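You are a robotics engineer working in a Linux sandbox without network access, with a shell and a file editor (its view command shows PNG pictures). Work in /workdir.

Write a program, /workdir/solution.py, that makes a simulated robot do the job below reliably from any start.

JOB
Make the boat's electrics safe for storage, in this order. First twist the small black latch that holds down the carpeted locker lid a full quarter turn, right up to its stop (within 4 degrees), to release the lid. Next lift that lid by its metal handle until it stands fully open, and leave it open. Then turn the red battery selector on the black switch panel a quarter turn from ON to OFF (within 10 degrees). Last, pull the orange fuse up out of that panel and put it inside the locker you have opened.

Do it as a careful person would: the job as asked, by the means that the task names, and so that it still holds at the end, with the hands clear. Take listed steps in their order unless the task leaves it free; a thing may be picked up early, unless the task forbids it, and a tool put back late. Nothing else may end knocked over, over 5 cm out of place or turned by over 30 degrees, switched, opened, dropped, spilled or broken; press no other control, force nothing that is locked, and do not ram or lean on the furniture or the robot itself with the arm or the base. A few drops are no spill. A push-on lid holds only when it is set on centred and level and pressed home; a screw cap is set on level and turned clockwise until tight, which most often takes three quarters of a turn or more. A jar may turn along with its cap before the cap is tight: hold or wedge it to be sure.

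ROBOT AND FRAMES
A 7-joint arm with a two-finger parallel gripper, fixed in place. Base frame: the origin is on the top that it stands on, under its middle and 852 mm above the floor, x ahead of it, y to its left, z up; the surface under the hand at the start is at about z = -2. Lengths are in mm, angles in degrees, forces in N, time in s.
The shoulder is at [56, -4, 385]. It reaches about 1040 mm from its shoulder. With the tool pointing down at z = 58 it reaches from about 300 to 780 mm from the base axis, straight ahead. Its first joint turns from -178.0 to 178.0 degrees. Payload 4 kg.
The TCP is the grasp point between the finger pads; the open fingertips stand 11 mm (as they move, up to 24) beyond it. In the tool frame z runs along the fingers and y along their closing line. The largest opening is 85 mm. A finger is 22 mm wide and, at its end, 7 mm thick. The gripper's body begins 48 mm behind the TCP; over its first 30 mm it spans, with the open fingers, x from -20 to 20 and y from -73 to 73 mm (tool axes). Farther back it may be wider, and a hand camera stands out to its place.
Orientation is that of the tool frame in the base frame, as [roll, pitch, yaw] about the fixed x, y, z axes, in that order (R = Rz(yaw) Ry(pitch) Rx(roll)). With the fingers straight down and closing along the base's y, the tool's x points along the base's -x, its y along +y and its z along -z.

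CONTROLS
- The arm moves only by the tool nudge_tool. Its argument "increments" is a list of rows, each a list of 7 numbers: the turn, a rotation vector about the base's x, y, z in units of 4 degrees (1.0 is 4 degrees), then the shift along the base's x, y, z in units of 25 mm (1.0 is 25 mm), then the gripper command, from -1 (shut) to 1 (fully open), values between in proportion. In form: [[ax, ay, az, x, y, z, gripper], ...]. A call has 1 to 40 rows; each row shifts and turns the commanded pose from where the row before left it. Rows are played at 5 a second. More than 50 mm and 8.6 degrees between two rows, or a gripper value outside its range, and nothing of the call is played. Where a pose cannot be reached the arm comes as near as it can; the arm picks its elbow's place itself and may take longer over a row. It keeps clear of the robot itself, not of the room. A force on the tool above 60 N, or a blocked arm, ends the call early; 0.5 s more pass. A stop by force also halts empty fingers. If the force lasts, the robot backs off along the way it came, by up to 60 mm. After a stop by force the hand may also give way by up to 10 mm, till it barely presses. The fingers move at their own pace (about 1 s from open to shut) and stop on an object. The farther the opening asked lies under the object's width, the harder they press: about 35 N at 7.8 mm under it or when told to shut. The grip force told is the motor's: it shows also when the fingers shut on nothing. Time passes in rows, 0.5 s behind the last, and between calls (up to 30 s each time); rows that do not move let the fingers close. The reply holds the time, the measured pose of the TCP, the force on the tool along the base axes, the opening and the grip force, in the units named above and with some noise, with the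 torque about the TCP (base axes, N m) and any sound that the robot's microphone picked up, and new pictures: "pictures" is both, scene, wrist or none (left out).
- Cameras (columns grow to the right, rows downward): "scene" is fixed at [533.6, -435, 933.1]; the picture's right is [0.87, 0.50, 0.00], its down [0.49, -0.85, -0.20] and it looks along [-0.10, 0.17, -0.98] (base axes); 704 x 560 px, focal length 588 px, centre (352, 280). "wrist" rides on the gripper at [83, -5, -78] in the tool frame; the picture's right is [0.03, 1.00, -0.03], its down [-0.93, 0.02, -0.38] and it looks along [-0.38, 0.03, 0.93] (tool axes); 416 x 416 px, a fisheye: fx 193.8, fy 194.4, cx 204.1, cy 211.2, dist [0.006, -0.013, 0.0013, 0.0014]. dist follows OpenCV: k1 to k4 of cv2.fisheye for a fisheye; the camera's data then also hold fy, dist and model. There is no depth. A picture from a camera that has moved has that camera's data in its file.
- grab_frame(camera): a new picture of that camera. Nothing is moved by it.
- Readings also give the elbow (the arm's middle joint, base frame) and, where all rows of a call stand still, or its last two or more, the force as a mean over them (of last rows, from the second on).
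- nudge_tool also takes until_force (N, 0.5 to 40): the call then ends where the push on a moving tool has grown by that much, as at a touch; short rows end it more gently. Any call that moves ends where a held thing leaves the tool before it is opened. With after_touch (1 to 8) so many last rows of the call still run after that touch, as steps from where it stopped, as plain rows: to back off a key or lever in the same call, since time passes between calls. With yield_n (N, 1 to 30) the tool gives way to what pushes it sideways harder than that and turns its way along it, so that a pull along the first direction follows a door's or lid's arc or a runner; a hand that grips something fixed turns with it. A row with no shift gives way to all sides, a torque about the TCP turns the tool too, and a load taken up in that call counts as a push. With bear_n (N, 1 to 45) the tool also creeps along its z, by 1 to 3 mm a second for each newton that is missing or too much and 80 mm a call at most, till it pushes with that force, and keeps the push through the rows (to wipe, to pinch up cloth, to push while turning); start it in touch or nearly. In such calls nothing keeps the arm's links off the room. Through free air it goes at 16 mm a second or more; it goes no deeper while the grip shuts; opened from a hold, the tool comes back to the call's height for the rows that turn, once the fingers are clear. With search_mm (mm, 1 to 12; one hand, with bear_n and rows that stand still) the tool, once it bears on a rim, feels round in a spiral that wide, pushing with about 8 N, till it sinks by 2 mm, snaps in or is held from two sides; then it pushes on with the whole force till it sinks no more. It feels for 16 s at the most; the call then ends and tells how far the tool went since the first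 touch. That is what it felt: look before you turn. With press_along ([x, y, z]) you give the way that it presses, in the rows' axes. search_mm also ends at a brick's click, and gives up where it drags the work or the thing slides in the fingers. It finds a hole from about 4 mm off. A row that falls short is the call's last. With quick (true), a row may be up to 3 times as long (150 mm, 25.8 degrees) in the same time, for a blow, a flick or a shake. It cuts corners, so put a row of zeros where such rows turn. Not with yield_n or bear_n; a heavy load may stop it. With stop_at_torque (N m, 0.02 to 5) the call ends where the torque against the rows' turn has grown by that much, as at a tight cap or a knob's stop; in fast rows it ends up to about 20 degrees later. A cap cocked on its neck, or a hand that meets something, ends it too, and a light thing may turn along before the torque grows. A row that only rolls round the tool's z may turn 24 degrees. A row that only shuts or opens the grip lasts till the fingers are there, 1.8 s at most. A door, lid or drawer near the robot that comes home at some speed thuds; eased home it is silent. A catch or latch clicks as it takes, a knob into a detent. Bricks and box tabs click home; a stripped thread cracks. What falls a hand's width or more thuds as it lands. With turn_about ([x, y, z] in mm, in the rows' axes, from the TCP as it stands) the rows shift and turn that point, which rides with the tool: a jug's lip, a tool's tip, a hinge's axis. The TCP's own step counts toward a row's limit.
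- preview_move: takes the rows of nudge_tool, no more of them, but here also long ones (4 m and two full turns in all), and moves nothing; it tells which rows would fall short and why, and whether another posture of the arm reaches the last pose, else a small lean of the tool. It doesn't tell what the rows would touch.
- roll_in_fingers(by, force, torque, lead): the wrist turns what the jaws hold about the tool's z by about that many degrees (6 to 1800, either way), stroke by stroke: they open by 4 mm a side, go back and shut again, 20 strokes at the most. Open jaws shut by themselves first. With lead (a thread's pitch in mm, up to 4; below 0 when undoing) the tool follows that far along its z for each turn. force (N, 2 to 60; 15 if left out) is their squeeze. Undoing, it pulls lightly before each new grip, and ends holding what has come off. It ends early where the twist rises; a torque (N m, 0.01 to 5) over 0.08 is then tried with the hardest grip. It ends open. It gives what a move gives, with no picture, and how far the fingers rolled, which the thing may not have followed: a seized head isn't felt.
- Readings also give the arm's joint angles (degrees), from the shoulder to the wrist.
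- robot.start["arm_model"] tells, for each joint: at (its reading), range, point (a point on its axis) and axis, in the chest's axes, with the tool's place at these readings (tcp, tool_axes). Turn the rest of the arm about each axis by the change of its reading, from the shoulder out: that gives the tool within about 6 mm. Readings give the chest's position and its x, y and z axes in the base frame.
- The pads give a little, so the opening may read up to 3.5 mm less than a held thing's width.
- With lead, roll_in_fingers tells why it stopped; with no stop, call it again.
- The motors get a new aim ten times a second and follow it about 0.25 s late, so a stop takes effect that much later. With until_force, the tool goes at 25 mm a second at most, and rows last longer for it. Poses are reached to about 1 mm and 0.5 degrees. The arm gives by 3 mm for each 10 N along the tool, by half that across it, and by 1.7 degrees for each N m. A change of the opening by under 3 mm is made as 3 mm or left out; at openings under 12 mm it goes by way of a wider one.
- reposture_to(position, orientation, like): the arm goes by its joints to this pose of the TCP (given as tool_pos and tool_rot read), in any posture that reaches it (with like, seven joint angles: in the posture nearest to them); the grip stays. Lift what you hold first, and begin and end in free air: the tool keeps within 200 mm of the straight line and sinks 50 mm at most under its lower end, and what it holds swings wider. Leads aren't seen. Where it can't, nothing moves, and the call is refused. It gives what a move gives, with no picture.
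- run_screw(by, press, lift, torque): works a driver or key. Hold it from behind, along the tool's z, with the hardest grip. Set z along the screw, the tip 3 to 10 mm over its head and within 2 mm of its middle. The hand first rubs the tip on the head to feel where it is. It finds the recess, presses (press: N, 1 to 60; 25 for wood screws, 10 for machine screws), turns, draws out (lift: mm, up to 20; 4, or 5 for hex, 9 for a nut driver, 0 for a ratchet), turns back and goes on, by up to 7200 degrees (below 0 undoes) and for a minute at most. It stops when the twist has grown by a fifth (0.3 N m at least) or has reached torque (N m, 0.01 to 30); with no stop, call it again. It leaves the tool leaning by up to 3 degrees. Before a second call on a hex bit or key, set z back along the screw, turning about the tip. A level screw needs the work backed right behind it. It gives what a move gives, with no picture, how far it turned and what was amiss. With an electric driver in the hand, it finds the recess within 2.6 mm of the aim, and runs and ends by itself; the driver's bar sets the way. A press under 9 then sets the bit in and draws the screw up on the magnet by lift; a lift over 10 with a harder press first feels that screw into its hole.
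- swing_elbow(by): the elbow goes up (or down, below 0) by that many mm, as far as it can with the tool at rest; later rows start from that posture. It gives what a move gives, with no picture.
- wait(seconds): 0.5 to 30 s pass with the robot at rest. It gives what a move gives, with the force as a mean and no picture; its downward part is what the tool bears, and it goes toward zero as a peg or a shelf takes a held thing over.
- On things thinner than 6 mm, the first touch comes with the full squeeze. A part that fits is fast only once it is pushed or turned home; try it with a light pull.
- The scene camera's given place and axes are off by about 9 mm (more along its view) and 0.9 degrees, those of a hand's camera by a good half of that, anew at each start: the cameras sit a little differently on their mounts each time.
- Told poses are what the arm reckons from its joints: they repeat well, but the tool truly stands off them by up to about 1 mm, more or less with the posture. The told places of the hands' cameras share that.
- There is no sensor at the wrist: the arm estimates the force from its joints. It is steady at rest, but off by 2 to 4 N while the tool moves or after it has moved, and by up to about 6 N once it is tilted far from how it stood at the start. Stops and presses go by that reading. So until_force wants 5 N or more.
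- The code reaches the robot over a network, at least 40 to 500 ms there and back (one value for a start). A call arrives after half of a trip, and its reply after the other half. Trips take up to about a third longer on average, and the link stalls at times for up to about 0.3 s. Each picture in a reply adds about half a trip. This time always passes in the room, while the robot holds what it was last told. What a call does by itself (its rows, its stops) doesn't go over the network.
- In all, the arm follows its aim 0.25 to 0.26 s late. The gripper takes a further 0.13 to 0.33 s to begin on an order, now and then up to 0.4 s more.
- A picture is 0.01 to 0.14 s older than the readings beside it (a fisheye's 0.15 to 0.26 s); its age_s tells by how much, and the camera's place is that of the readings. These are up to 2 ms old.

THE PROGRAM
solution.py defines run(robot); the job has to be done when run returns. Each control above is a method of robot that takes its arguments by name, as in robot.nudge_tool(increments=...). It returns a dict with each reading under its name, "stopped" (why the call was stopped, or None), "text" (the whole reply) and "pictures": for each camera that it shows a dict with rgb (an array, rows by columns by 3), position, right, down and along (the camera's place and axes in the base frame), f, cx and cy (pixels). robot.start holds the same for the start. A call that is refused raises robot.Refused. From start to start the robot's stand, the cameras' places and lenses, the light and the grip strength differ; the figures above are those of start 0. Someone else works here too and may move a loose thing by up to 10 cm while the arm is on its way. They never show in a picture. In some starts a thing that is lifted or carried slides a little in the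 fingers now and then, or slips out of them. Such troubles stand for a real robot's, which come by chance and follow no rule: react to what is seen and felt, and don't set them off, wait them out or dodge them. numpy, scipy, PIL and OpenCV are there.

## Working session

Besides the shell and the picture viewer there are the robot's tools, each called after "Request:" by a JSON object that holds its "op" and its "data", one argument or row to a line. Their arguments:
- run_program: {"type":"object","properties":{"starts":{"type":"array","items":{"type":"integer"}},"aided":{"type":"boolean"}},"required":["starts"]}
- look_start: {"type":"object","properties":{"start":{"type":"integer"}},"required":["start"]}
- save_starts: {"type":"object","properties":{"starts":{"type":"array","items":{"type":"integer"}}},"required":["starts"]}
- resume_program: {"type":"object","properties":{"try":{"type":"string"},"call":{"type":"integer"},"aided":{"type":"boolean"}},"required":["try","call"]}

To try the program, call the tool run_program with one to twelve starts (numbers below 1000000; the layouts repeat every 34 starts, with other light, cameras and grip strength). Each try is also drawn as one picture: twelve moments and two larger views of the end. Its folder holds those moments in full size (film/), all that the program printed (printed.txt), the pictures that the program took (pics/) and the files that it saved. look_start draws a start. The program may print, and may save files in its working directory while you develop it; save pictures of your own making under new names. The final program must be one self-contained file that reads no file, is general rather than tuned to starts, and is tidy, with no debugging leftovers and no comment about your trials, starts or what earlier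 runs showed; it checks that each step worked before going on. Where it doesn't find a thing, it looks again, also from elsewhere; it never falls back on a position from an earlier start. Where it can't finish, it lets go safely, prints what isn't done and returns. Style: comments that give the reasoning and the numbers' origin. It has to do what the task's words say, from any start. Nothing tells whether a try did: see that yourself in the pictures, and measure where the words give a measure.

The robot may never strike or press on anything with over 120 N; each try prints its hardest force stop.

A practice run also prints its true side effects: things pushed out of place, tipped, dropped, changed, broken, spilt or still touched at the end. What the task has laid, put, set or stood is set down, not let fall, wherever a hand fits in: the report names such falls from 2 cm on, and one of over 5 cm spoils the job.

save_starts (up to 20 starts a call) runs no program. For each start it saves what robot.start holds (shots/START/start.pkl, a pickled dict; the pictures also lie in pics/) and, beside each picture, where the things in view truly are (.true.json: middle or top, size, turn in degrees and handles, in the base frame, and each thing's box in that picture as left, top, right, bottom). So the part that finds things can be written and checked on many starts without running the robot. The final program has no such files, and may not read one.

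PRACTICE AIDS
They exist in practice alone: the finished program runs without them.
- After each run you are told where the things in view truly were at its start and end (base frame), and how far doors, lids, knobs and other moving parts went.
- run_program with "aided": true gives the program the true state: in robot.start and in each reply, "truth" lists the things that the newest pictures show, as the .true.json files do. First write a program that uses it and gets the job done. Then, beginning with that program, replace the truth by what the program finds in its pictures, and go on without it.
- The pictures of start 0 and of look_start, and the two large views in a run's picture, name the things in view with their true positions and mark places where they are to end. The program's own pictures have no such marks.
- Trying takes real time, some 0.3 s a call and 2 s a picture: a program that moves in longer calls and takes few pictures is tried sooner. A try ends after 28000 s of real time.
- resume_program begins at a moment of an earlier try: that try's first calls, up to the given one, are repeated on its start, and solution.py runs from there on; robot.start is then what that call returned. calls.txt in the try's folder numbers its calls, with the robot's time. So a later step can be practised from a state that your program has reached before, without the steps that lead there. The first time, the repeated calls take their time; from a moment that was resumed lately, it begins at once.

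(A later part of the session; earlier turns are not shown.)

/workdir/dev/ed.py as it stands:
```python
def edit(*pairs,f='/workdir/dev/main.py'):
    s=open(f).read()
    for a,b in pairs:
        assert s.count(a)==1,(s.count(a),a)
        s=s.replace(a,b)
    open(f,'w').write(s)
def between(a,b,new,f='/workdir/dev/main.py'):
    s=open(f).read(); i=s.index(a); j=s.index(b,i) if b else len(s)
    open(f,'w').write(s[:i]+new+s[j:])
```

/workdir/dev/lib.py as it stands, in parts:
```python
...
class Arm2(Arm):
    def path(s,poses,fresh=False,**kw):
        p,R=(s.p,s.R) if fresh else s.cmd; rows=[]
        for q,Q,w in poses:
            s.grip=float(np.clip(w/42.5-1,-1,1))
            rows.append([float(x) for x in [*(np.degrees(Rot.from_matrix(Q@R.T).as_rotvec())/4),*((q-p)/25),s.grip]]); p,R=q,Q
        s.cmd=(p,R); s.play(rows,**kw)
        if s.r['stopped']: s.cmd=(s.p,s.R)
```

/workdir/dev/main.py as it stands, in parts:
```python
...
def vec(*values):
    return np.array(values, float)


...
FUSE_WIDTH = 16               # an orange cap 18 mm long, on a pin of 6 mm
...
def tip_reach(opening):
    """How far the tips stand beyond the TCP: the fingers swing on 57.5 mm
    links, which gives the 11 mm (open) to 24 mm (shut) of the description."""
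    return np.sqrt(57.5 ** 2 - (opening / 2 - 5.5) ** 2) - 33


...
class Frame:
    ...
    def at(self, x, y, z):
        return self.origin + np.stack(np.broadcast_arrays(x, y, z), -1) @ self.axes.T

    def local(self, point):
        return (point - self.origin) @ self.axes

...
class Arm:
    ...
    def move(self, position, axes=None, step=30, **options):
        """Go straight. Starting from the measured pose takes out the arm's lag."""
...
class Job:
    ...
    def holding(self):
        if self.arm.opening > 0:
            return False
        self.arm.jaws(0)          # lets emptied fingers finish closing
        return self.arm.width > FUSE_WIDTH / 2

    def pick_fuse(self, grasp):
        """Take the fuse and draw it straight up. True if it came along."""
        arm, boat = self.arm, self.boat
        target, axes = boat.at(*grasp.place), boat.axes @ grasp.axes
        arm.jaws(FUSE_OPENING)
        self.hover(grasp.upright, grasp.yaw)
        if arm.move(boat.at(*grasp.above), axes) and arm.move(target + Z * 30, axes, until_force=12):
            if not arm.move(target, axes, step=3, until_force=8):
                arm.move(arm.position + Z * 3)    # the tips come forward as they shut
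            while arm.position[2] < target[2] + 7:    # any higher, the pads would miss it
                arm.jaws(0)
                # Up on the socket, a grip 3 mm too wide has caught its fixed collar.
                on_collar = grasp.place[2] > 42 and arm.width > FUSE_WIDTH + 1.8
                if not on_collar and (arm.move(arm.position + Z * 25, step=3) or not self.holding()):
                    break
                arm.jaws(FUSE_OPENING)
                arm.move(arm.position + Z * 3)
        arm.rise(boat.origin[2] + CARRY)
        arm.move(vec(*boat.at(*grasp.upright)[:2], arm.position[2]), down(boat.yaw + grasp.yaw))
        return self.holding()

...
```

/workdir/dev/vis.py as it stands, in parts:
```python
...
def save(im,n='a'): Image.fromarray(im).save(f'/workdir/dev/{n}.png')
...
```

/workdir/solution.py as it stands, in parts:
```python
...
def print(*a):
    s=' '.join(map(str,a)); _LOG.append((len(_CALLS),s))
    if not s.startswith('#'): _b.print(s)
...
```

Request:
{"op": "resume_program", "data": {
  "try": "024_start26",
  "call": 85,
  "aided": true
}}

```text
start 26: the program ran to its end; ended at 692 s after 309 calls; force stops 0; side effects: none; picture: runs/030_start26/film.png
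truly, at the start (base frame, mm): locker latch middle [355.0, 468.0, 14.0], turned to 0.0 degrees (shut 0.0, open 90.0); deck locker lid middle [390.0, 601.0, -3.0], turned to -0.0 degrees (shut 0.0, open 100.0); battery switch middle [183.0, 540.0, 26.0], turned to 90.0 degrees (shut 0.0, open 90.0); orange fuse middle [50.0, 456.0, 30.0], turned -140.0 degrees; locker lamp switch middle [112.0, 513.0, 33.0], turned to -0.0 degrees (shut 0.0, open 36.0); stern lamp switch middle [77.0, 485.0, 33.0], turned to -0.0 degrees (shut 0.0, open 36.0); rivet setter lever middle [-71.0, 246.0, 171.0], turned to -0.0 degrees (shut 0.0, open 45.0)
truly, at the end (base frame, mm): locker latch middle [343.0, 469.0, 14.0], turned to 90.0 degrees (shut 0.0, open 90.0); deck locker lid middle [485.0, 680.0, 113.0], turned to 100.0 degrees (shut 0.0, open 100.0); battery switch middle [183.0, 540.0, 26.0], turned to -0.0 degrees (shut 0.0, open 90.0); orange fuse middle [420.0, 569.0, -157.0], turned -139.0 degrees; lidded deck locker top [392.0, 602.0, -165.0], turned -140.0 degrees; locker lamp switch middle [112.0, 513.0, 33.0], turned to -0.0 degrees (shut 0.0, open 36.0); stern lamp switch middle [77.0, 485.0, 33.0], turned to -0.0 degrees (shut 0.0, open 36.0)
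truly, parts that move: locker latch turns from 0 (shut) to 90 (open) degrees: 0 at the start, 0 to 90 on the way, 90 at the end; deck locker lid turns from 0 (shut) to 100 (open) degrees: -0 at the start, -0 to 100 on the way, 100 at the end; battery switch turns from 0 (shut) to 90 (open) degrees: 90 at the start, -0 to 90 on the way, -0 at the end; locker lamp switch turns from 0 (shut) to 36 (open) degrees: -0 at the start, -0 to -0 on the way, -0 at the end; stern lamp switch turns from 0 (shut) to 36 (open) degrees: -0 at the start, -0 to -0 on the way, -0 at the end; rivet setter lever turns from 0 (shut) to 45 (open) degrees: -0 at the start, -0 to -0 on the way, -0 at the end; port upper drawer slides from 0 (shut) to 200 (open) mm: 39 at the start, 39 to 39 on the way, 39 at the end; port hinge leaf turns from 0 (shut) to 170 (open) degrees: -0 at the start, -0 to -0 on the way, -0 at the end
0 ([107, 465, 27], 0) [106 465  32] -78 0.0 True 16.1 16
1 ([47, 447, 20], 90) [ 50 447  22] 0 0.0 True 15.6 23
2 ([73, 549, 4], 90) [ 70 549  -3] -30 0.0 True 22.3 24
3 ([-29, 428, 4], 90) [-26 428   6] 0 0.0 True 16.1 24
4 ([58, 354, 20], 90) [ 60 354  21] 90 0.0 True 23.9 23
5 ([37, 424, 20], 90) [ 34 422  22] 0 0.0 True 22.3 23
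6 ([72, 469, 24], 180) [ 72 468  26] 0 0.0 True 15.6 30
7 ([6, 451, 8], 180) [  7 451  10] 0 0.0 True 15.6 24
8 ([194, 518, 10], 90) [191 519   5] 0 0.0 True 16.1 55
```

```bash
cd /workdir; grep -v "print('#" dev/main.py > solution.py; python - <<'E'
import ast,collections
src=open('/workdir/solution.py').read(); t=ast.parse(src)
names=collections.Counter()
for n in ast.walk(t):
    if isinstance(n,ast.Name): names[n.id]+=1
    if isinstance(n,ast.Attribute): names[n.attr]+=1
for n in ast.walk(t):
    if isinstance(n,(ast.FunctionDef,ast.ClassDef)) and names[n.name]==0: print('unused def',n.name)
for n in t.body:
    if isinstance(n,ast.Assign):
        for m in ast.walk(n.targets[0]):
            if isinstance(m,ast.Name) and names[m.id]<2: print('unused',m.id)
for f in ast.walk(t):
    if isinstance(f,ast.FunctionDef):
        st={m.id for m in ast.walk(f) if isinstance(m,ast.Name) and isinstance(m.ctx,ast.Store)}|{a.arg for a in f.args.args}
        ld={m.id for m in ast.walk(f) if isinstance(m,ast.Name) and isinstance(m.ctx,ast.Load)}
        if st-ld-{'_','self'}: print(f.name,st-ld-{'_'})
print(max(map(len,src.splitlines())), len(src.splitlines()))
E
grep -n "print\|open(" solution.py; awk 'length>100{print FILENAME": "FNR": "length}' solution.py
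```

```text
unused def run
unused def __init__
unused def __init__
unused def __init__
unused def __init__
unused def __init__
unused def __init__
101 971
702:        from ON, from its bar and white mark; or None. OFF is printed 90
938:                print('The fuse slipped and fell into the locker; it is left where it lies.')
968:            print(f"Stopped: {reason}. Not done: {'; '.join(name for name, _ in steps[i:])}.")
971:    print('Done: latch released, lid open, battery off, fuse in the locker.')
solution.py: 796: 101
solution.py: 881: 101
solution.py: 888: 101
```

Request:
{"op": "run_program", "data": {
  "starts": [100001,200012,300023,400034,500045,600056,700067,800078,900089,110100,120111,130122]
}}

```text
start 100001: the program ran to its end; ended at 196 s after 117 calls; force stops 0; side effects: none; picture: runs/031_start100001/film.png
truly, at the start (base frame, mm): locker latch middle [306.0, 460.0, 9.0], turned to 0.0 degrees (shut 0.0, open 90.0); deck locker lid middle [337.0, 594.0, -8.0], turned to -0.0 degrees (shut 0.0, open 100.0); battery switch middle [132.0, 528.0, 20.0], turned to 90.0 degrees (shut 0.0, open 90.0); orange fuse middle [1.0, 440.0, 24.0], turned -139.0 degrees; locker lamp switch middle [61.0, 500.0, 28.0], turned to -0.0 degrees (shut 0.0, open 36.0); stern lamp switch middle [27.0, 470.0, 28.0], turned to -0.0 degrees (shut 0.0, open 36.0); rivet setter lever middle [-115.0, 228.0, 165.0], turned to -0.0 degrees (shut 0.0, open 45.0)
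truly, at the end (base frame, mm): locker latch middle [293.0, 461.0, 9.0], turned to 90.0 degrees (shut 0.0, open 90.0); deck locker lid middle [430.0, 676.0, 108.0], turned to 100.0 degrees (shut 0.0, open 100.0); battery switch middle [132.0, 528.0, 20.0], turned to -0.0 degrees (shut 0.0, open 90.0); orange fuse middle [367.0, 560.0, -158.0], turned -49.0 degrees; lidded deck locker top [338.0, 595.0, -170.0], turned -139.0 degrees; locker lamp switch middle [61.0, 500.0, 28.0], turned to -0.0 degrees (shut 0.0, open 36.0); stern lamp switch middle [27.0, 470.0, 28.0], turned to -0.0 degrees (shut 0.0, open 36.0)
truly, parts that move: locker latch turns from 0 (shut) to 90 (open) degrees: 0 at the start, 0 to 90 on the way, 90 at the end; deck locker lid turns from 0 (shut) to 100 (open) degrees: -0 at the start, -0 to 100 on the way, 100 at the end; battery switch turns from 0 (shut) to 90 (open) degrees: 90 at the start, -0 to 90 on the way, -0 at the end; locker lamp switch turns from 0 (shut) to 36 (open) degrees: -0 at the start, -0 to -0 on the way, -0 at the end; stern lamp switch turns from 0 (shut) to 36 (open) degrees: -0 at the start, -0 to -0 on the way, -0 at the end; rivet setter lever turns from 0 (shut) to 45 (open) degrees: -0 at the start, -0 to -0 on the way, -0 at the end
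Done: latch released, lid open, battery off, fuse in the locker.

start 200012: the program ran to its end; ended at 239 s after 117 calls; force stops 0; side effects: none; picture: runs/031_start200012/film.png
truly, at the start (base frame, mm): locker latch middle [433.0, -314.0, 11.0], turned to 0.0 degrees (shut 0.0, open 90.0); deck locker lid middle [568.0, -341.0, -6.0], turned to -0.0 degrees (shut 0.0, open 100.0); battery switch middle [495.0, -138.0, 22.0], turned to 90.0 degrees (shut 0.0, open 90.0); orange fuse middle [403.0, -10.0, 26.0], turned 133.0 degrees
truly, at the end (base frame, mm): locker latch middle [434.0, -301.0, 11.0], turned to 90.0 degrees (shut 0.0, open 90.0); deck locker lid middle [652.0, -431.0, 110.0], turned to 100.0 degrees (shut 0.0, open 100.0); battery switch middle [495.0, -138.0, 22.0], turned to -0.0 degrees (shut 0.0, open 90.0); orange fuse middle [536.0, -372.0, -156.0], turned -153.0 degrees; lidded deck locker top [569.0, -342.0, -168.0], turned 133.0 degrees; locker lamp switch middle [465.0, -68.0, 30.0], turned to -0.0 degrees (shut 0.0, open 36.0); stern lamp switch middle [434.0, -35.0, 30.0], turned to -0.0 degrees (shut 0.0, open 36.0)
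truly, parts that move: locker latch turns from 0 (shut) to 90 (open) degrees: 0 at the start, 0 to 90 on the way, 90 at the end; deck locker lid turns from 0 (shut) to 100 (open) degrees: -0 at the start, -0 to 100 on the way, 100 at the end; battery switch turns from 0 (shut) to 90 (open) degrees: 90 at the start, -0 to 90 on the way, -0 at the end; rivet setter lever turns from 0 (shut) to 45 (open) degrees: -0 at the start, -0 to -0 on the way, -0 at the end; stern lamp switch turns from 0 (shut) to 36 (open) degrees: -0 at the start, -0 to -0 on the way, -0 at the end; locker lamp switch turns from 0 (shut) to 36 (open) degrees: -0 at the start, -0 to -0 on the way, -0 at the end
Done: latch released, lid open, battery off, fuse in the locker.

start 300023: the program ran to its end; ended at 190 s after 117 calls; force stops 0; side effects: none; picture: runs/031_start300023/film.png
truly, at the start (base frame, mm): locker latch middle [306.0, 460.0, 9.0], turned to 0.0 degrees (shut 0.0, open 90.0); deck locker lid middle [337.0, 594.0, -8.0], turned to -0.0 degrees (shut 0.0, open 100.0); battery switch middle [132.0, 528.0, 20.0], turned to 90.0 degrees (shut 0.0, open 90.0); orange fuse middle [1.0, 440.0, 24.0], turned -139.0 degrees; rivet setter lever middle [-115.0, 228.0, 165.0], turned to -0.0 degrees (shut 0.0, open 45.0); stern lamp switch middle [27.0, 470.0, 28.0], turned to -0.0 degrees (shut 0.0, open 36.0); mandrel tray middle [-158.0, 275.0, 22.0], turned -139.0 degrees; locker lamp switch middle [61.0, 500.0, 28.0], turned to -0.0 degrees (shut 0.0, open 36.0)
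truly, at the end (base frame, mm): locker latch middle [293.0, 461.0, 9.0], turned to 90.0 degrees (shut 0.0, open 90.0); deck locker lid middle [430.0, 676.0, 108.0], turned to 100.0 degrees (shut 0.0, open 100.0); battery switch middle [132.0, 528.0, 20.0], turned to -0.0 degrees (shut 0.0, open 90.0); orange fuse middle [368.0, 560.0, -158.0], turned -49.0 degrees; lidded deck locker top [338.0, 595.0, -170.0], turned -139.0 degrees; locker lamp switch middle [61.0, 500.0, 28.0], turned to -0.0 degrees (shut 0.0, open 36.0); stern lamp switch middle [27.0, 470.0, 28.0], turned to -0.0 degrees (shut 0.0, open 36.0)
truly, parts that move: locker latch turns from 0 (shut) to 90 (open) degrees: 0 at the start, 0 to 90 on the way, 90 at the end; deck locker lid turns from 0 (shut) to 100 (open) degrees: -0 at the start, -0 to 100 on the way, 100 at the end; battery switch turns from 0 (shut) to 90 (open) degrees: 90 at the start, -0 to 90 on the way, -0 at the end; rivet setter lever turns from 0 (shut) to 45 (open) degrees: -0 at the start, -0 to -0 on the way, -0 at the end; stern lamp switch turns from 0 (shut) to 36 (open) degrees: -0 at the start, -0 to -0 on the way, -0 at the end; locker lamp switch turns from 0 (shut) to 36 (open) degrees: -0 at the start, -0 to -0 on the way, -0 at the end; port upper drawer slides from 0 (shut) to 200 (open) mm: 0 at the start, 0 to 0 on the way, 0 at the end
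Done: latch released, lid open, battery off, fuse in the locker.

start 400034: the program ran to its end; ended at 203 s after 116 calls; force stops 0; side effects: none; picture: runs/031_start400034/film.png
truly, at the start (base frame, mm): locker latch middle [433.0, -314.0, 11.0], turned to 0.0 degrees (shut 0.0, open 90.0); deck locker lid middle [568.0, -341.0, -6.0], turned to -0.0 degrees (shut 0.0, open 100.0); battery switch middle [495.0, -138.0, 22.0], turned to 90.0 degrees (shut 0.0, open 90.0); orange fuse middle [403.0, -10.0, 26.0], turned 133.0 degrees; locker lamp switch middle [465.0, -68.0, 30.0], turned to -0.0 degrees (shut 0.0, open 36.0); stern lamp switch middle [434.0, -35.0, 30.0], turned to -0.0 degrees (shut 0.0, open 36.0)
truly, at the end (base frame, mm): locker latch middle [434.0, -301.0, 11.0], turned to 90.0 degrees (shut 0.0, open 90.0); deck locker lid middle [652.0, -431.0, 110.0], turned to 100.0 degrees (shut 0.0, open 100.0); battery switch middle [495.0, -138.0, 22.0], turned to 0.0 degrees (shut 0.0, open 90.0); orange fuse middle [535.0, -373.0, -156.0], turned -137.0 degrees; lidded deck locker top [569.0, -342.0, -168.0], turned 133.0 degrees; locker lamp switch middle [465.0, -68.0, 30.0], turned to -0.0 degrees (shut 0.0, open 36.0); stern lamp switch middle [434.0, -35.0, 30.0], turned to -0.0 degrees (shut 0.0, open 36.0)
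truly, parts that move: locker latch turns from 0 (shut) to 90 (open) degrees: 0 at the start, 0 to 90 on the way, 90 at the end; deck locker lid turns from 0 (shut) to 100 (open) degrees: -0 at the start, -0 to 100 on the way, 100 at the end; battery switch turns from 0 (shut) to 90 (open) degrees: 90 at the start, -0 to 90 on the way, 0 at the end; locker lamp switch turns from 0 (shut) to 36 (open) degrees: -0 at the start, -0 to -0 on the way, -0 at the end; stern lamp switch turns from 0 (shut) to 36 (open) degrees: -0 at the start, -0 to -0 on the way, -0 at the end; rivet setter lever turns from 0 (shut) to 45 (open) degrees: -0 at the start, -0 to -0 on the way, -0 at the end
Done: latch released, lid open, battery off, fuse in the locker.

start 500045: the program ran to its end; ended at 186 s after 117 calls; force stops 0; side effects: none; picture: runs/031_start500045/film.png
truly, at the start (base frame, mm): locker latch middle [306.0, 460.0, 9.0], turned to 0.0 degrees (shut 0.0, open 90.0); deck locker lid middle [337.0, 594.0, -8.0], turned to -0.0 degrees (shut 0.0, open 100.0); battery switch middle [132.0, 528.0, 20.0], turned to 90.0 degrees (shut 0.0, open 90.0); orange fuse middle [1.0, 440.0, 24.0], turned -139.0 degrees
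truly, at the end (base frame, mm): locker latch middle [293.0, 461.0, 9.0], turned to 90.0 degrees (shut 0.0, open 90.0); deck locker lid middle [430.0, 676.0, 108.0], turned to 100.0 degrees (shut 0.0, open 100.0); battery switch middle [132.0, 528.0, 20.0], turned to -0.0 degrees (shut 0.0, open 90.0); orange fuse middle [367.0, 561.0, -158.0], turned -49.0 degrees; lidded deck locker top [338.0, 595.0, -170.0], turned -139.0 degrees; locker lamp switch middle [61.0, 500.0, 28.0], turned to -0.0 degrees (shut 0.0, open 36.0); stern lamp switch middle [27.0, 470.0, 28.0], turned to -0.0 degrees (shut 0.0, open 36.0)
truly, parts that move: locker latch turns from 0 (shut) to 90 (open) degrees: 0 at the start, 0 to 90 on the way, 90 at the end; deck locker lid turns from 0 (shut) to 100 (open) degrees: -0 at the start, -0 to 100 on the way, 100 at the end; battery switch turns from 0 (shut) to 90 (open) degrees: 90 at the start, 0 to 90 on the way, -0 at the end; locker lamp switch turns from 0 (shut) to 36 (open) degrees: -0 at the start, -0 to -0 on the way, -0 at the end; stern lamp switch turns from 0 (shut) to 36 (open) degrees: -0 at the start, -0 to -0 on the way, -0 at the end; rivet setter lever turns from 0 (shut) to 45 (open) degrees: -0 at the start, -0 to -0 on the way, -0 at the end
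Done: latch released, lid open, battery off, fuse in the locker.

start 600056: the program ran to its end; ended at 225 s after 117 calls; force stops 0; side effects: none; picture: runs/031_start600056/film.png
truly, at the start (base frame, mm): locker latch middle [433.0, -314.0, 11.0], turned to 0.0 degrees (shut 0.0, open 90.0); deck locker lid middle [568.0, -341.0, -6.0], turned to -0.0 degrees (shut 0.0, open 100.0); battery switch middle [495.0, -138.0, 22.0], turned to 90.0 degrees (shut 0.0, open 90.0); orange fuse middle [403.0, -10.0, 26.0], turned 133.0 degrees
truly, at the end (base frame, mm): locker latch middle [434.0, -301.0, 11.0], turned to 90.0 degrees (shut 0.0, open 90.0); deck locker lid middle [652.0, -431.0, 110.0], turned to 100.0 degrees (shut 0.0, open 100.0); battery switch middle [495.0, -138.0, 22.0], turned to -0.0 degrees (shut 0.0, open 90.0); orange fuse middle [535.0, -371.0, -156.0], turned -136.0 degrees; lidded deck locker top [569.0, -342.0, -168.0], turned 133.0 degrees; locker lamp switch middle [465.0, -68.0, 30.0], turned to -0.0 degrees (shut 0.0, open 36.0); stern lamp switch middle [434.0, -35.0, 30.0], turned to -0.0 degrees (shut 0.0, open 36.0)
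truly, parts that move: locker latch turns from 0 (shut) to 90 (open) degrees: 0 at the start, 0 to 90 on the way, 90 at the end; deck locker lid turns from 0 (shut) to 100 (open) degrees: -0 at the start, -0 to 100 on the way, 100 at the end; battery switch turns from 0 (shut) to 90 (open) degrees: 90 at the start, -0 to 90 on the way, -0 at the end; locker lamp switch turns from 0 (shut) to 36 (open) degrees: -0 at the start, -0 to -0 on the way, -0 at the end; stern lamp switch turns from 0 (shut) to 36 (open) degrees: -0 at the start, -0 to -0 on the way, -0 at the end; rivet setter lever turns from 0 (shut) to 45 (open) degrees: -0 at the start, -0 to -0 on the way, -0 at the end
Done: latch released, lid open, battery off, fuse in the locker.

start 700067: the program ran to its end; ended at 187 s after 117 calls; force stops 0; side effects: none; picture: runs/031_start700067/film.png
truly, at the start (base frame, mm): locker latch middle [306.0, 460.0, 9.0], turned to 0.0 degrees (shut 0.0, open 90.0); deck locker lid middle [337.0, 594.0, -8.0], turned to -0.0 degrees (shut 0.0, open 100.0); battery switch middle [132.0, 528.0, 20.0], turned to 90.0 degrees (shut 0.0, open 90.0); orange fuse middle [1.0, 440.0, 24.0], turned -139.0 degrees; rivet setter lever middle [-115.0, 228.0, 165.0], turned to -0.0 degrees (shut 0.0, open 45.0); stern lamp switch middle [27.0, 470.0, 28.0], turned to -0.0 degrees (shut 0.0, open 36.0); locker lamp switch middle [61.0, 500.0, 28.0], turned to -0.0 degrees (shut 0.0, open 36.0); mandrel tray middle [-158.0, 275.0, 22.0], turned -139.0 degrees
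truly, at the end (base frame, mm): locker latch middle [293.0, 461.0, 9.0], turned to 90.0 degrees (shut 0.0, open 90.0); deck locker lid middle [430.0, 676.0, 108.0], turned to 100.0 degrees (shut 0.0, open 100.0); battery switch middle [132.0, 528.0, 20.0], turned to -0.0 degrees (shut 0.0, open 90.0); orange fuse middle [367.0, 560.0, -158.0], turned -49.0 degrees; lidded deck locker top [338.0, 595.0, -170.0], turned -139.0 degrees; locker lamp switch middle [61.0, 500.0, 28.0], turned to -0.0 degrees (shut 0.0, open 36.0); stern lamp switch middle [27.0, 470.0, 28.0], turned to -0.0 degrees (shut 0.0, open 36.0)
truly, parts that move: locker latch turns from 0 (shut) to 90 (open) degrees: 0 at the start, 0 to 90 on the way, 90 at the end; deck locker lid turns from 0 (shut) to 100 (open) degrees: -0 at the start, -0 to 100 on the way, 100 at the end; battery switch turns from 0 (shut) to 90 (open) degrees: 90 at the start, -0 to 90 on the way, -0 at the end; rivet setter lever turns from 0 (shut) to 45 (open) degrees: -0 at the start, -0 to -0 on the way, -0 at the end; stern lamp switch turns from 0 (shut) to 36 (open) degrees: -0 at the start, -0 to -0 on the way, -0 at the end; locker lamp switch turns from 0 (shut) to 36 (open) degrees: -0 at the start, -0 to -0 on the way, -0 at the end; port upper drawer slides from 0 (shut) to 200 (open) mm: 0 at the start, 0 to 0 on the way, 0 at the end
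Done: latch released, lid open, battery off, fuse in the locker.

start 800078: the program ran to its end; ended at 194 s after 117 calls; force stops 0; side effects: none; picture: runs/031_start800078/film.png
truly, at the start (base frame, mm): locker latch middle [433.0, -314.0, 11.0], turned to 0.0 degrees (shut 0.0, open 90.0); deck locker lid middle [568.0, -341.0, -6.0], turned to -0.0 degrees (shut 0.0, open 100.0); battery switch middle [495.0, -138.0, 22.0], turned to 90.0 degrees (shut 0.0, open 90.0); orange fuse middle [403.0, -10.0, 26.0], turned 133.0 degrees; locker lamp switch middle [465.0, -68.0, 30.0], turned to -0.0 degrees (shut 0.0, open 36.0); stern lamp switch middle [434.0, -35.0, 30.0], turned to -0.0 degrees (shut 0.0, open 36.0)
truly, at the end (base frame, mm): locker latch middle [434.0, -301.0, 11.0], turned to 90.0 degrees (shut 0.0, open 90.0); deck locker lid middle [652.0, -431.0, 110.0], turned to 100.0 degrees (shut 0.0, open 100.0); battery switch middle [495.0, -138.0, 22.0], turned to -0.0 degrees (shut 0.0, open 90.0); orange fuse middle [535.0, -372.0, -156.0], turned 43.0 degrees; lidded deck locker top [569.0, -342.0, -168.0], turned 133.0 degrees; locker lamp switch middle [465.0, -68.0, 30.0], turned to -0.0 degrees (shut 0.0, open 36.0); stern lamp switch middle [434.0, -35.0, 30.0], turned to -0.0 degrees (shut 0.0, open 36.0)
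truly, parts that move: locker latch turns from 0 (shut) to 90 (open) degrees: 0 at the start, 0 to 90 on the way, 90 at the end; deck locker lid turns from 0 (shut) to 100 (open) degrees: -0 at the start, -0 to 100 on the way, 100 at the end; battery switch turns from 0 (shut) to 90 (open) degrees: 90 at the start, -0 to 90 on the way, -0 at the end; locker lamp switch turns from 0 (shut) to 36 (open) degrees: -0 at the start, -0 to -0 on the way, -0 at the end; stern lamp switch turns from 0 (shut) to 36 (open) degrees: -0 at the start, -0 to -0 on the way, -0 at the end; rivet setter lever turns from 0 (shut) to 45 (open) degrees: -0 at the start, -0 to -0 on the way, -0 at the end
Done: latch released, lid open, battery off, fuse in the locker.

start 900089: the program ran to its end; ended at 204 s after 117 calls; force stops 0; side effects: none; picture: runs/031_start900089/film.png
truly, at the start (base frame, mm): locker latch middle [306.0, 460.0, 9.0], turned to 0.0 degrees (shut 0.0, open 90.0); deck locker lid middle [337.0, 594.0, -8.0], turned to -0.0 degrees (shut 0.0, open 100.0); battery switch middle [132.0, 528.0, 20.0], turned to 90.0 degrees (shut 0.0, open 90.0); orange fuse middle [1.0, 440.0, 24.0], turned -139.0 degrees
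truly, at the end (base frame, mm): locker latch middle [293.0, 461.0, 9.0], turned to 90.0 degrees (shut 0.0, open 90.0); deck locker lid middle [430.0, 676.0, 108.0], turned to 100.0 degrees (shut 0.0, open 100.0); battery switch middle [132.0, 528.0, 20.0], turned to -0.0 degrees (shut 0.0, open 90.0); orange fuse middle [368.0, 561.0, -158.0], turned -49.0 degrees; lidded deck locker top [338.0, 595.0, -170.0], turned -139.0 degrees; locker lamp switch middle [61.0, 500.0, 28.0], turned to -0.0 degrees (shut 0.0, open 36.0); stern lamp switch middle [27.0, 470.0, 28.0], turned to -0.0 degrees (shut 0.0, open 36.0)
truly, parts that move: locker latch turns from 0 (shut) to 90 (open) degrees: 0 at the start, 0 to 90 on the way, 90 at the end; deck locker lid turns from 0 (shut) to 100 (open) degrees: -0 at the start, -0 to 100 on the way, 100 at the end; battery switch turns from 0 (shut) to 90 (open) degrees: 90 at the start, -0 to 90 on the way, -0 at the end; locker lamp switch turns from 0 (shut) to 36 (open) degrees: -0 at the start, -0 to -0 on the way, -0 at the end; stern lamp switch turns from 0 (shut) to 36 (open) degrees: -0 at the start, -0 to -0 on the way, -0 at the end; rivet setter lever turns from 0 (shut) to 45 (open) degrees: -0 at the start, -0 to -0 on the way, -0 at the end
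Done: latch released, lid open, battery off, fuse in the locker.

start 110100: the program ran to its end; ended at 274 s after 145 calls; force stops 0; side effects: none; picture: runs/031_start110100/film.png
truly, at the start (base frame, mm): locker latch middle [305.0, 496.0, 11.0], turned to 0.0 degrees (shut 0.0, open 90.0); deck locker lid middle [320.0, 633.0, -7.0], turned to -0.0 degrees (shut 0.0, open 100.0); battery switch middle [124.0, 542.0, 22.0], turned to 90.0 degrees (shut 0.0, open 90.0); orange fuse middle [5.0, 440.0, 26.0], turned -132.0 degrees; rivet setter lever middle [-84.0, 215.0, 167.0], turned to -0.0 degrees (shut 0.0, open 45.0); stern lamp switch middle [27.0, 472.0, 29.0], turned to -0.0 degrees (shut 0.0, open 36.0); locker lamp switch middle [57.0, 506.0, 29.0], turned to -0.0 degrees (shut 0.0, open 36.0); mandrel tray middle [-134.0, 257.0, 24.0], turned -132.0 degrees; gusset plate middle [-244.0, 208.0, -3.0], turned -147.0 degrees
truly, at the end (base frame, mm): 
truly, parts that move: locker latch turns from 0 (shut) to 90 (open) degrees: 0 at the start, 0 to 90 on the way, 90 at the end; deck locker lid turns from 0 (shut) to 100 (open) degrees: -0 at the start, -0 to 100 on the way, 100 at the end; battery switch turns from 0 (shut) to 90 (open) degrees: 90 at the start, -0 to 90 on the way, -0 at the end; rivet setter lever turns from 0 (shut) to 45 (open) degrees: -0 at the start, -0 to -0 on the way, -0 at the end; stern lamp switch turns from 0 (shut) to 36 (open) degrees: -0 at the start, -0 to -0 on the way, -0 at the end; locker lamp switch turns from 0 (shut) to 36 (open) degrees: -0 at the start, -0 to -0 on the way, -0 at the end
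Done: latch released, lid open, battery off, fuse in the locker.

start 120111: the program ran to its end; ended at 218 s after 117 calls; force stops 0; side effects: none; picture: runs/031_start120111/film.png
truly, at the start (base frame, mm): locker latch middle [553.0, 179.0, 9.0], turned to 0.0 degrees (shut 0.0, open 90.0); deck locker lid middle [660.0, 266.0, -9.0], turned to -0.0 degrees (shut 0.0, open 100.0); battery switch middle [458.0, 340.0, 20.0], turned to 90.0 degrees (shut 0.0, open 90.0); orange fuse middle [301.0, 351.0, 24.0], turned -177.0 degrees; locker lamp switch middle [384.0, 361.0, 27.0], turned to -0.0 degrees (shut 0.0, open 36.0); stern lamp switch middle [339.0, 359.0, 27.0], turned to -0.0 degrees (shut 0.0, open 36.0); rivet setter lever middle [79.0, 255.0, 165.0], turned to -0.0 degrees (shut 0.0, open 45.0)
truly, at the end (base frame, mm): locker latch middle [544.0, 188.0, 9.0], turned to 90.0 degrees (shut 0.0, open 90.0); deck locker lid middle [783.0, 272.0, 108.0], turned to 100.0 degrees (shut 0.0, open 100.0); battery switch middle [458.0, 340.0, 20.0], turned to -0.0 degrees (shut 0.0, open 90.0); orange fuse middle [663.0, 220.0, -158.0], turned -87.0 degrees; lidded deck locker top [662.0, 265.0, -170.0], turned -177.0 degrees; locker lamp switch middle [384.0, 361.0, 27.0], turned to -0.0 degrees (shut 0.0, open 36.0); stern lamp switch middle [339.0, 359.0, 27.0], turned to -0.0 degrees (shut 0.0, open 36.0)
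truly, parts that move: locker latch turns from 0 (shut) to 90 (open) degrees: 0 at the start, 0 to 90 on the way, 90 at the end; deck locker lid turns from 0 (shut) to 100 (open) degrees: -0 at the start, -0 to 100 on the way, 100 at the end; battery switch turns from 0 (shut) to 90 (open) degrees: 90 at the start, -0 to 90 on the way, -0 at the end; locker lamp switch turns from 0 (shut) to 36 (open) degrees: -0 at the start, -0 to -0 on the way, -0 at the end; stern lamp switch turns from 0 (shut) to 36 (open) degrees: -0 at the start, -0 to -0 on the way, -0 at the end; rivet setter lever turns from 0 (shut) to 45 (open) degrees: -0 at the start, -0 to -0 on the way, -0 at the end; port upper drawer slides from 0 (shut) to 200 (open) mm: 0 at the start, 0 to 0 on the way, 0 at the end
Done: latch released, lid open, battery off, fuse in the locker.

start 130122: the program ran to its end; ended at 212 s after 116 calls; force stops 0; side effects: none; picture: runs/031_start130122/film.png
truly, at the start (base frame, mm): locker latch middle [311.0, 447.0, 15.0], turned to 0.0 degrees (shut 0.0, open 90.0); deck locker lid middle [342.0, 581.0, -2.0], turned to -0.0 degrees (shut 0.0, open 100.0); battery switch middle [137.0, 514.0, 26.0], turned to 90.0 degrees (shut 0.0, open 90.0); orange fuse middle [6.0, 426.0, 30.0], turned -139.0 degrees; rivet setter lever middle [-108.0, 213.0, 171.0], turned to -0.0 degrees (shut 0.0, open 45.0); mandrel tray middle [-152.0, 259.0, 28.0], turned -139.0 degrees; stern lamp switch middle [32.0, 455.0, 34.0], turned to -0.0 degrees (shut 0.0, open 36.0); locker lamp switch middle [66.0, 485.0, 34.0], turned to -0.0 degrees (shut 0.0, open 36.0); gusset plate middle [-286.0, 197.0, 1.0], turned -136.0 degrees; lift tab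 middle [-246.0, 162.0, 9.0], turned -139.0 degrees; blue rag middle [-415.0, 351.0, 7.0], its own corners [[-414.0, 527.0, 7.0], [-586.0, 360.0, 7.0], [-419.0, 185.0, 7.0], [-247.0, 352.0, 7.0]], 100% lying open; marker pen middle [-130.0, 106.0, 9.0], turned -131.0 degrees; gusset plate middle [-302.0, 152.0, 1.0], turned -97.0 degrees
truly, at the end (base frame, mm): locker latch middle [298.0, 448.0, 15.0], turned to 90.0 degrees (shut 0.0, open 90.0); deck locker lid middle [434.0, 663.0, 114.0], turned to 100.0 degrees (shut 0.0, open 100.0); battery switch middle [137.0, 514.0, 26.0], turned to -0.0 degrees (shut 0.0, open 90.0); orange fuse middle [374.0, 547.0, -152.0], turned -35.0 degrees; lidded deck locker top [343.0, 582.0, -164.0], turned -139.0 degrees; locker lamp switch middle [66.0, 485.0, 34.0], turned to -0.0 degrees (shut 0.0, open 36.0); stern lamp switch middle [32.0, 455.0, 34.0], turned to -0.0 degrees (shut 0.0, open 36.0)
truly, parts that move: locker latch turns from 0 (shut) to 90 (open) degrees: 0 at the start, 0 to 90 on the way, 90 at the end; deck locker lid turns from 0 (shut) to 100 (open) degrees: -0 at the start, -0 to 100 on the way, 100 at the end; battery switch turns from 0 (shut) to 90 (open) degrees: 90 at the start, -0 to 90 on the way, -0 at the end; rivet setter lever turns from 0 (shut) to 45 (open) degrees: -0 at the start, -0 to -0 on the way, -0 at the end; stern lamp switch turns from 0 (shut) to 36 (open) degrees: -0 at the start, -0 to -0 on the way, -0 at the end; locker lamp switch turns from 0 (shut) to 36 (open) degrees: -0 at the start, -0 to -0 on the way, -0 at the end
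Done: latch released, lid open, battery off, fuse in the locker.
```

View /workdir/runs/031_start110100/film.png

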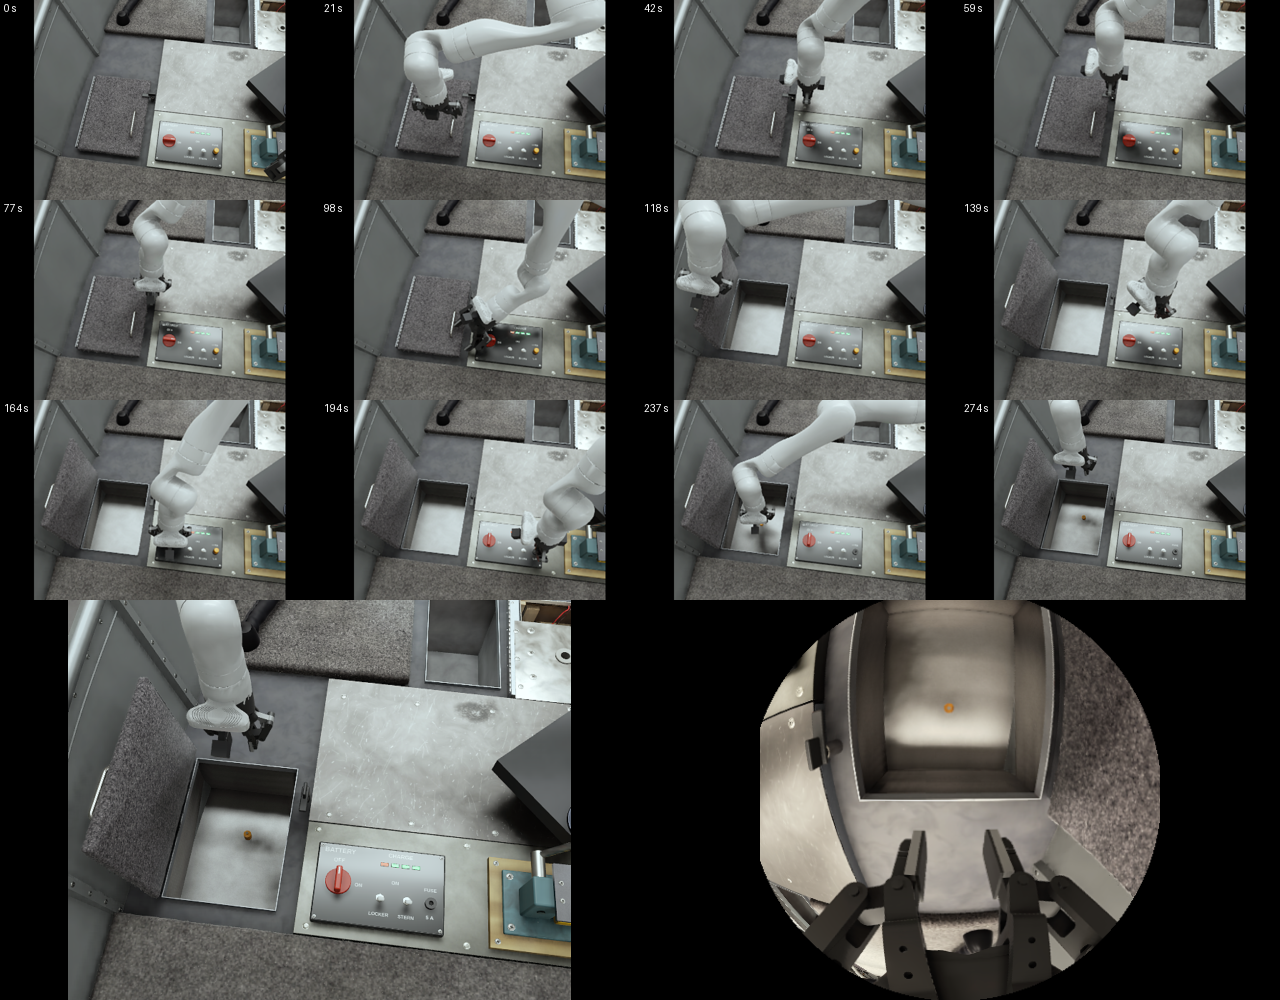

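```bash
cd /workdir/runs/031_start110100; ls; ls pics | tail -30; tail -n 62 calls.txt | cut -c1-200; cat printed.txt
```

```text
calls.txt
film
film.png
pics
printed.txt
solution.py
032_wrist.json
032_wrist.png
036_wrist.json
036_wrist.png
058_wrist.json
058_wrist.png
062_wrist.json
062_wrist.png
083_wrist.json
083_wrist.png
087_wrist.json
087_wrist.png
108_wrist.json
108_wrist.png
112_wrist.json
112_wrist.png
115_wrist.json
115_wrist.png
136_wrist.json
136_wrist.png
139_wrist.json
139_wrist.png
143_wrist.json
143_wrist.png
146_wrist.json
146_wrist.png
173_wrist.json
173_wrist.png
176_wrist.json
176_wrist.png
84 168.7 s nudge_tool
85 169.7 s nudge_tool
86 172.2 s nudge_tool
87 173.4 s nudge_tool
88 174.4 s nudge_tool
89 175.9 s nudge_tool
90 176.9 s nudge_tool
91 178.0 s nudge_tool
92 179.9 s nudge_tool
93 183.4 s nudge_tool
94 184.4 s nudge_tool
95 185.4 s nudge_tool
96 186.6 s nudge_tool
97 189.4 s nudge_tool
98 191.3 s nudge_tool
99 193.9 s nudge_tool
100 195.0 s nudge_tool
101 196.0 s nudge_tool
102 199.4 s nudge_tool
103 200.5 s nudge_tool
104 204.9 s nudge_tool
105 205.9 s nudge_tool
106 208.2 s nudge_tool
107 209.6 s nudge_tool
108 210.7 s nudge_tool
109 211.7 s nudge_tool
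110 213.1 s nudge_tool
111 214.2 s nudge_tool
112 215.2 s nudge_tool
113 216.9 s nudge_tool
114 218.0 s nudge_tool
115 219.0 s nudge_tool
116 220.5 s nudge_tool
117 221.5 s nudge_tool
118 222.6 s nudge_tool
119 224.7 s nudge_tool
120 226.2 s nudge_tool
121 227.2 s nudge_tool
122 228.2 s nudge_tool
123 236.9 s nudge_tool
124 239.8 s nudge_tool
125 241.6 s nudge_tool
126 244.5 s nudge_tool
127 246.9 s nudge_tool
128 247.9 s nudge_tool
129 249.0 s nudge_tool
130 250.2 s nudge_tool
131 251.3 s nudge_tool
132 253.7 s nudge_tool
133 254.8 s nudge_tool
134 258.9 s nudge_tool
135 260.4 s nudge_tool
136 261.4 s nudge_tool
137 263.0 s nudge_tool
138 264.7 s nudge_tool
139 266.9 s nudge_tool
140 268.4 s nudge_tool
141 269.4 s nudge_tool
142 270.4 s nudge_tool
143 272.1 s nudge_tool
144 273.1 s nudge_tool
145 274.1 s nudge_tool
Done: latch released, lid open, battery off, fuse in the locker.
```

```bash
cd /workdir/runs/031_start110100/pics; python - <<'E'
from PIL import Image
n=['115','139','146','176']
im=Image.new('RGB',(416*4,416))
for i,k in enumerate(n): im.paste(Image.open(f'{k}_wrist.png'),(416*i,0))
im.save('/workdir/dev/a.png')
E
python - <<'E'
import numpy as np
rng=np.random.default_rng(7)
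used=[100001, 200012, 110100, 120111, 130122]
print([u%34 for u in used])
res=[r for r in rng.permutation(34)]
s=[int(34*rng.integers(3000,29000)+r) for r in res]
print(s[:12]);print(s[12:24]);print(s[24:])
E
cd /workdir; sed -n '796p;881p;888p' solution.py
```

```text
[7, 24, 8, 23, 4]
[859994, 643494, 203405, 140832, 495154, 133527, 227142, 557172, 959703, 514117, 816664, 912795]
[829953, 658232, 492208, 556478, 337411, 541239, 437350, 320797, 980017, 112419, 187924, 272084]
[958619, 713748, 881543, 279315, 739363, 428668, 534278, 105326, 647925, 835765]
            return boat.local(arm.position + arm.axes @ vec(0, -arm.width / 2, tip_reach(arm.width)))
        if arm.move(boat.at(*grasp.above), axes) and arm.move(target + Z * 30, axes, until_force=12):
                if not on_collar and (arm.move(arm.position + Z * 25, step=3) or not self.holding()):
```

View /workdir/dev/a.png

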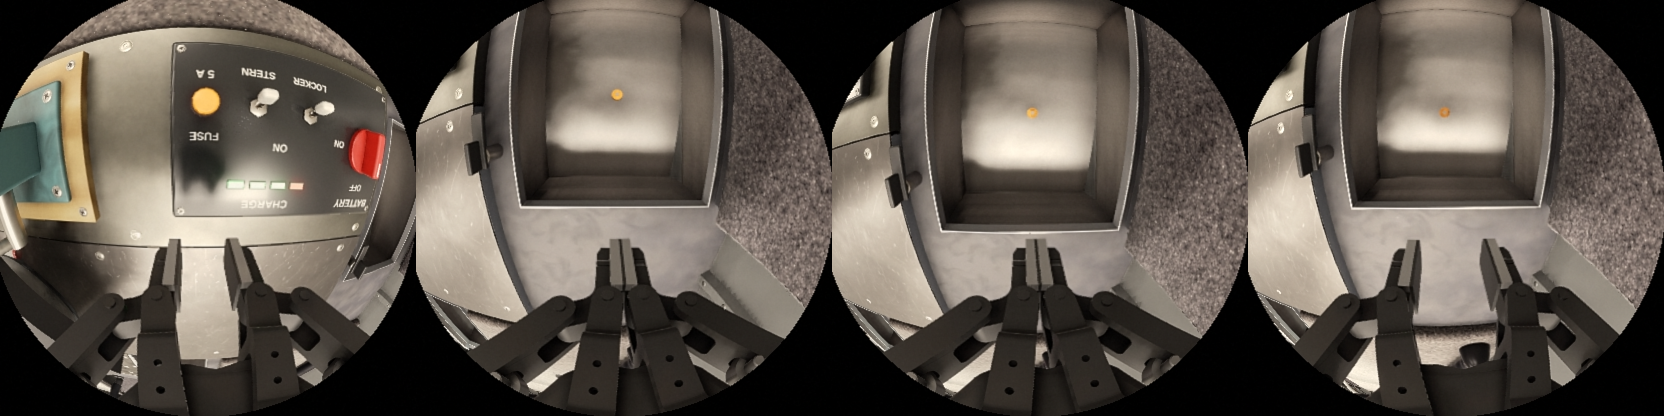

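```bash
cd /workdir; python - <<'E'
import sys; sys.path.insert(0,'dev')
from ed import *
edit(("""            return boat.local(arm.position + arm.axes @ vec(0, -arm.width / 2, tip_reach(arm.width)))
""","""            in_tool = vec(0, -arm.width / 2, tip_reach(arm.width))
            return boat.local(arm.position + arm.axes @ in_tool)
"""),
("""        if arm.move(boat.at(*grasp.above), axes) and arm.move(target + Z * 30, axes, until_force=12):
""","""        if (arm.move(boat.at(*grasp.above), axes)
                and arm.move(target + Z * 30, axes, until_force=12)):
"""),
("""                on_collar = grasp.place[2] > 42 and arm.width > FUSE_WIDTH + 1.8
                if not on_collar and (arm.move(arm.position + Z * 25, step=3) or not self.holding()):
                    break
""","""                on_collar = grasp.place[2] > 42 and arm.width > FUSE_WIDTH + 1.8
                if not on_collar:
                    drawn = arm.move(arm.position + Z * 25, step=3)
                    if drawn or not self.holding():
                        break
"""))
E
grep -v "print('#" dev/main.py > solution.py; python -c "import ast;ast.parse(open('solution.py').read())"; awk 'length>100' solution.py; md5sum solution.py
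```

```text
791a4e25e97d473ece8fafc950aeec69  solution.py
```

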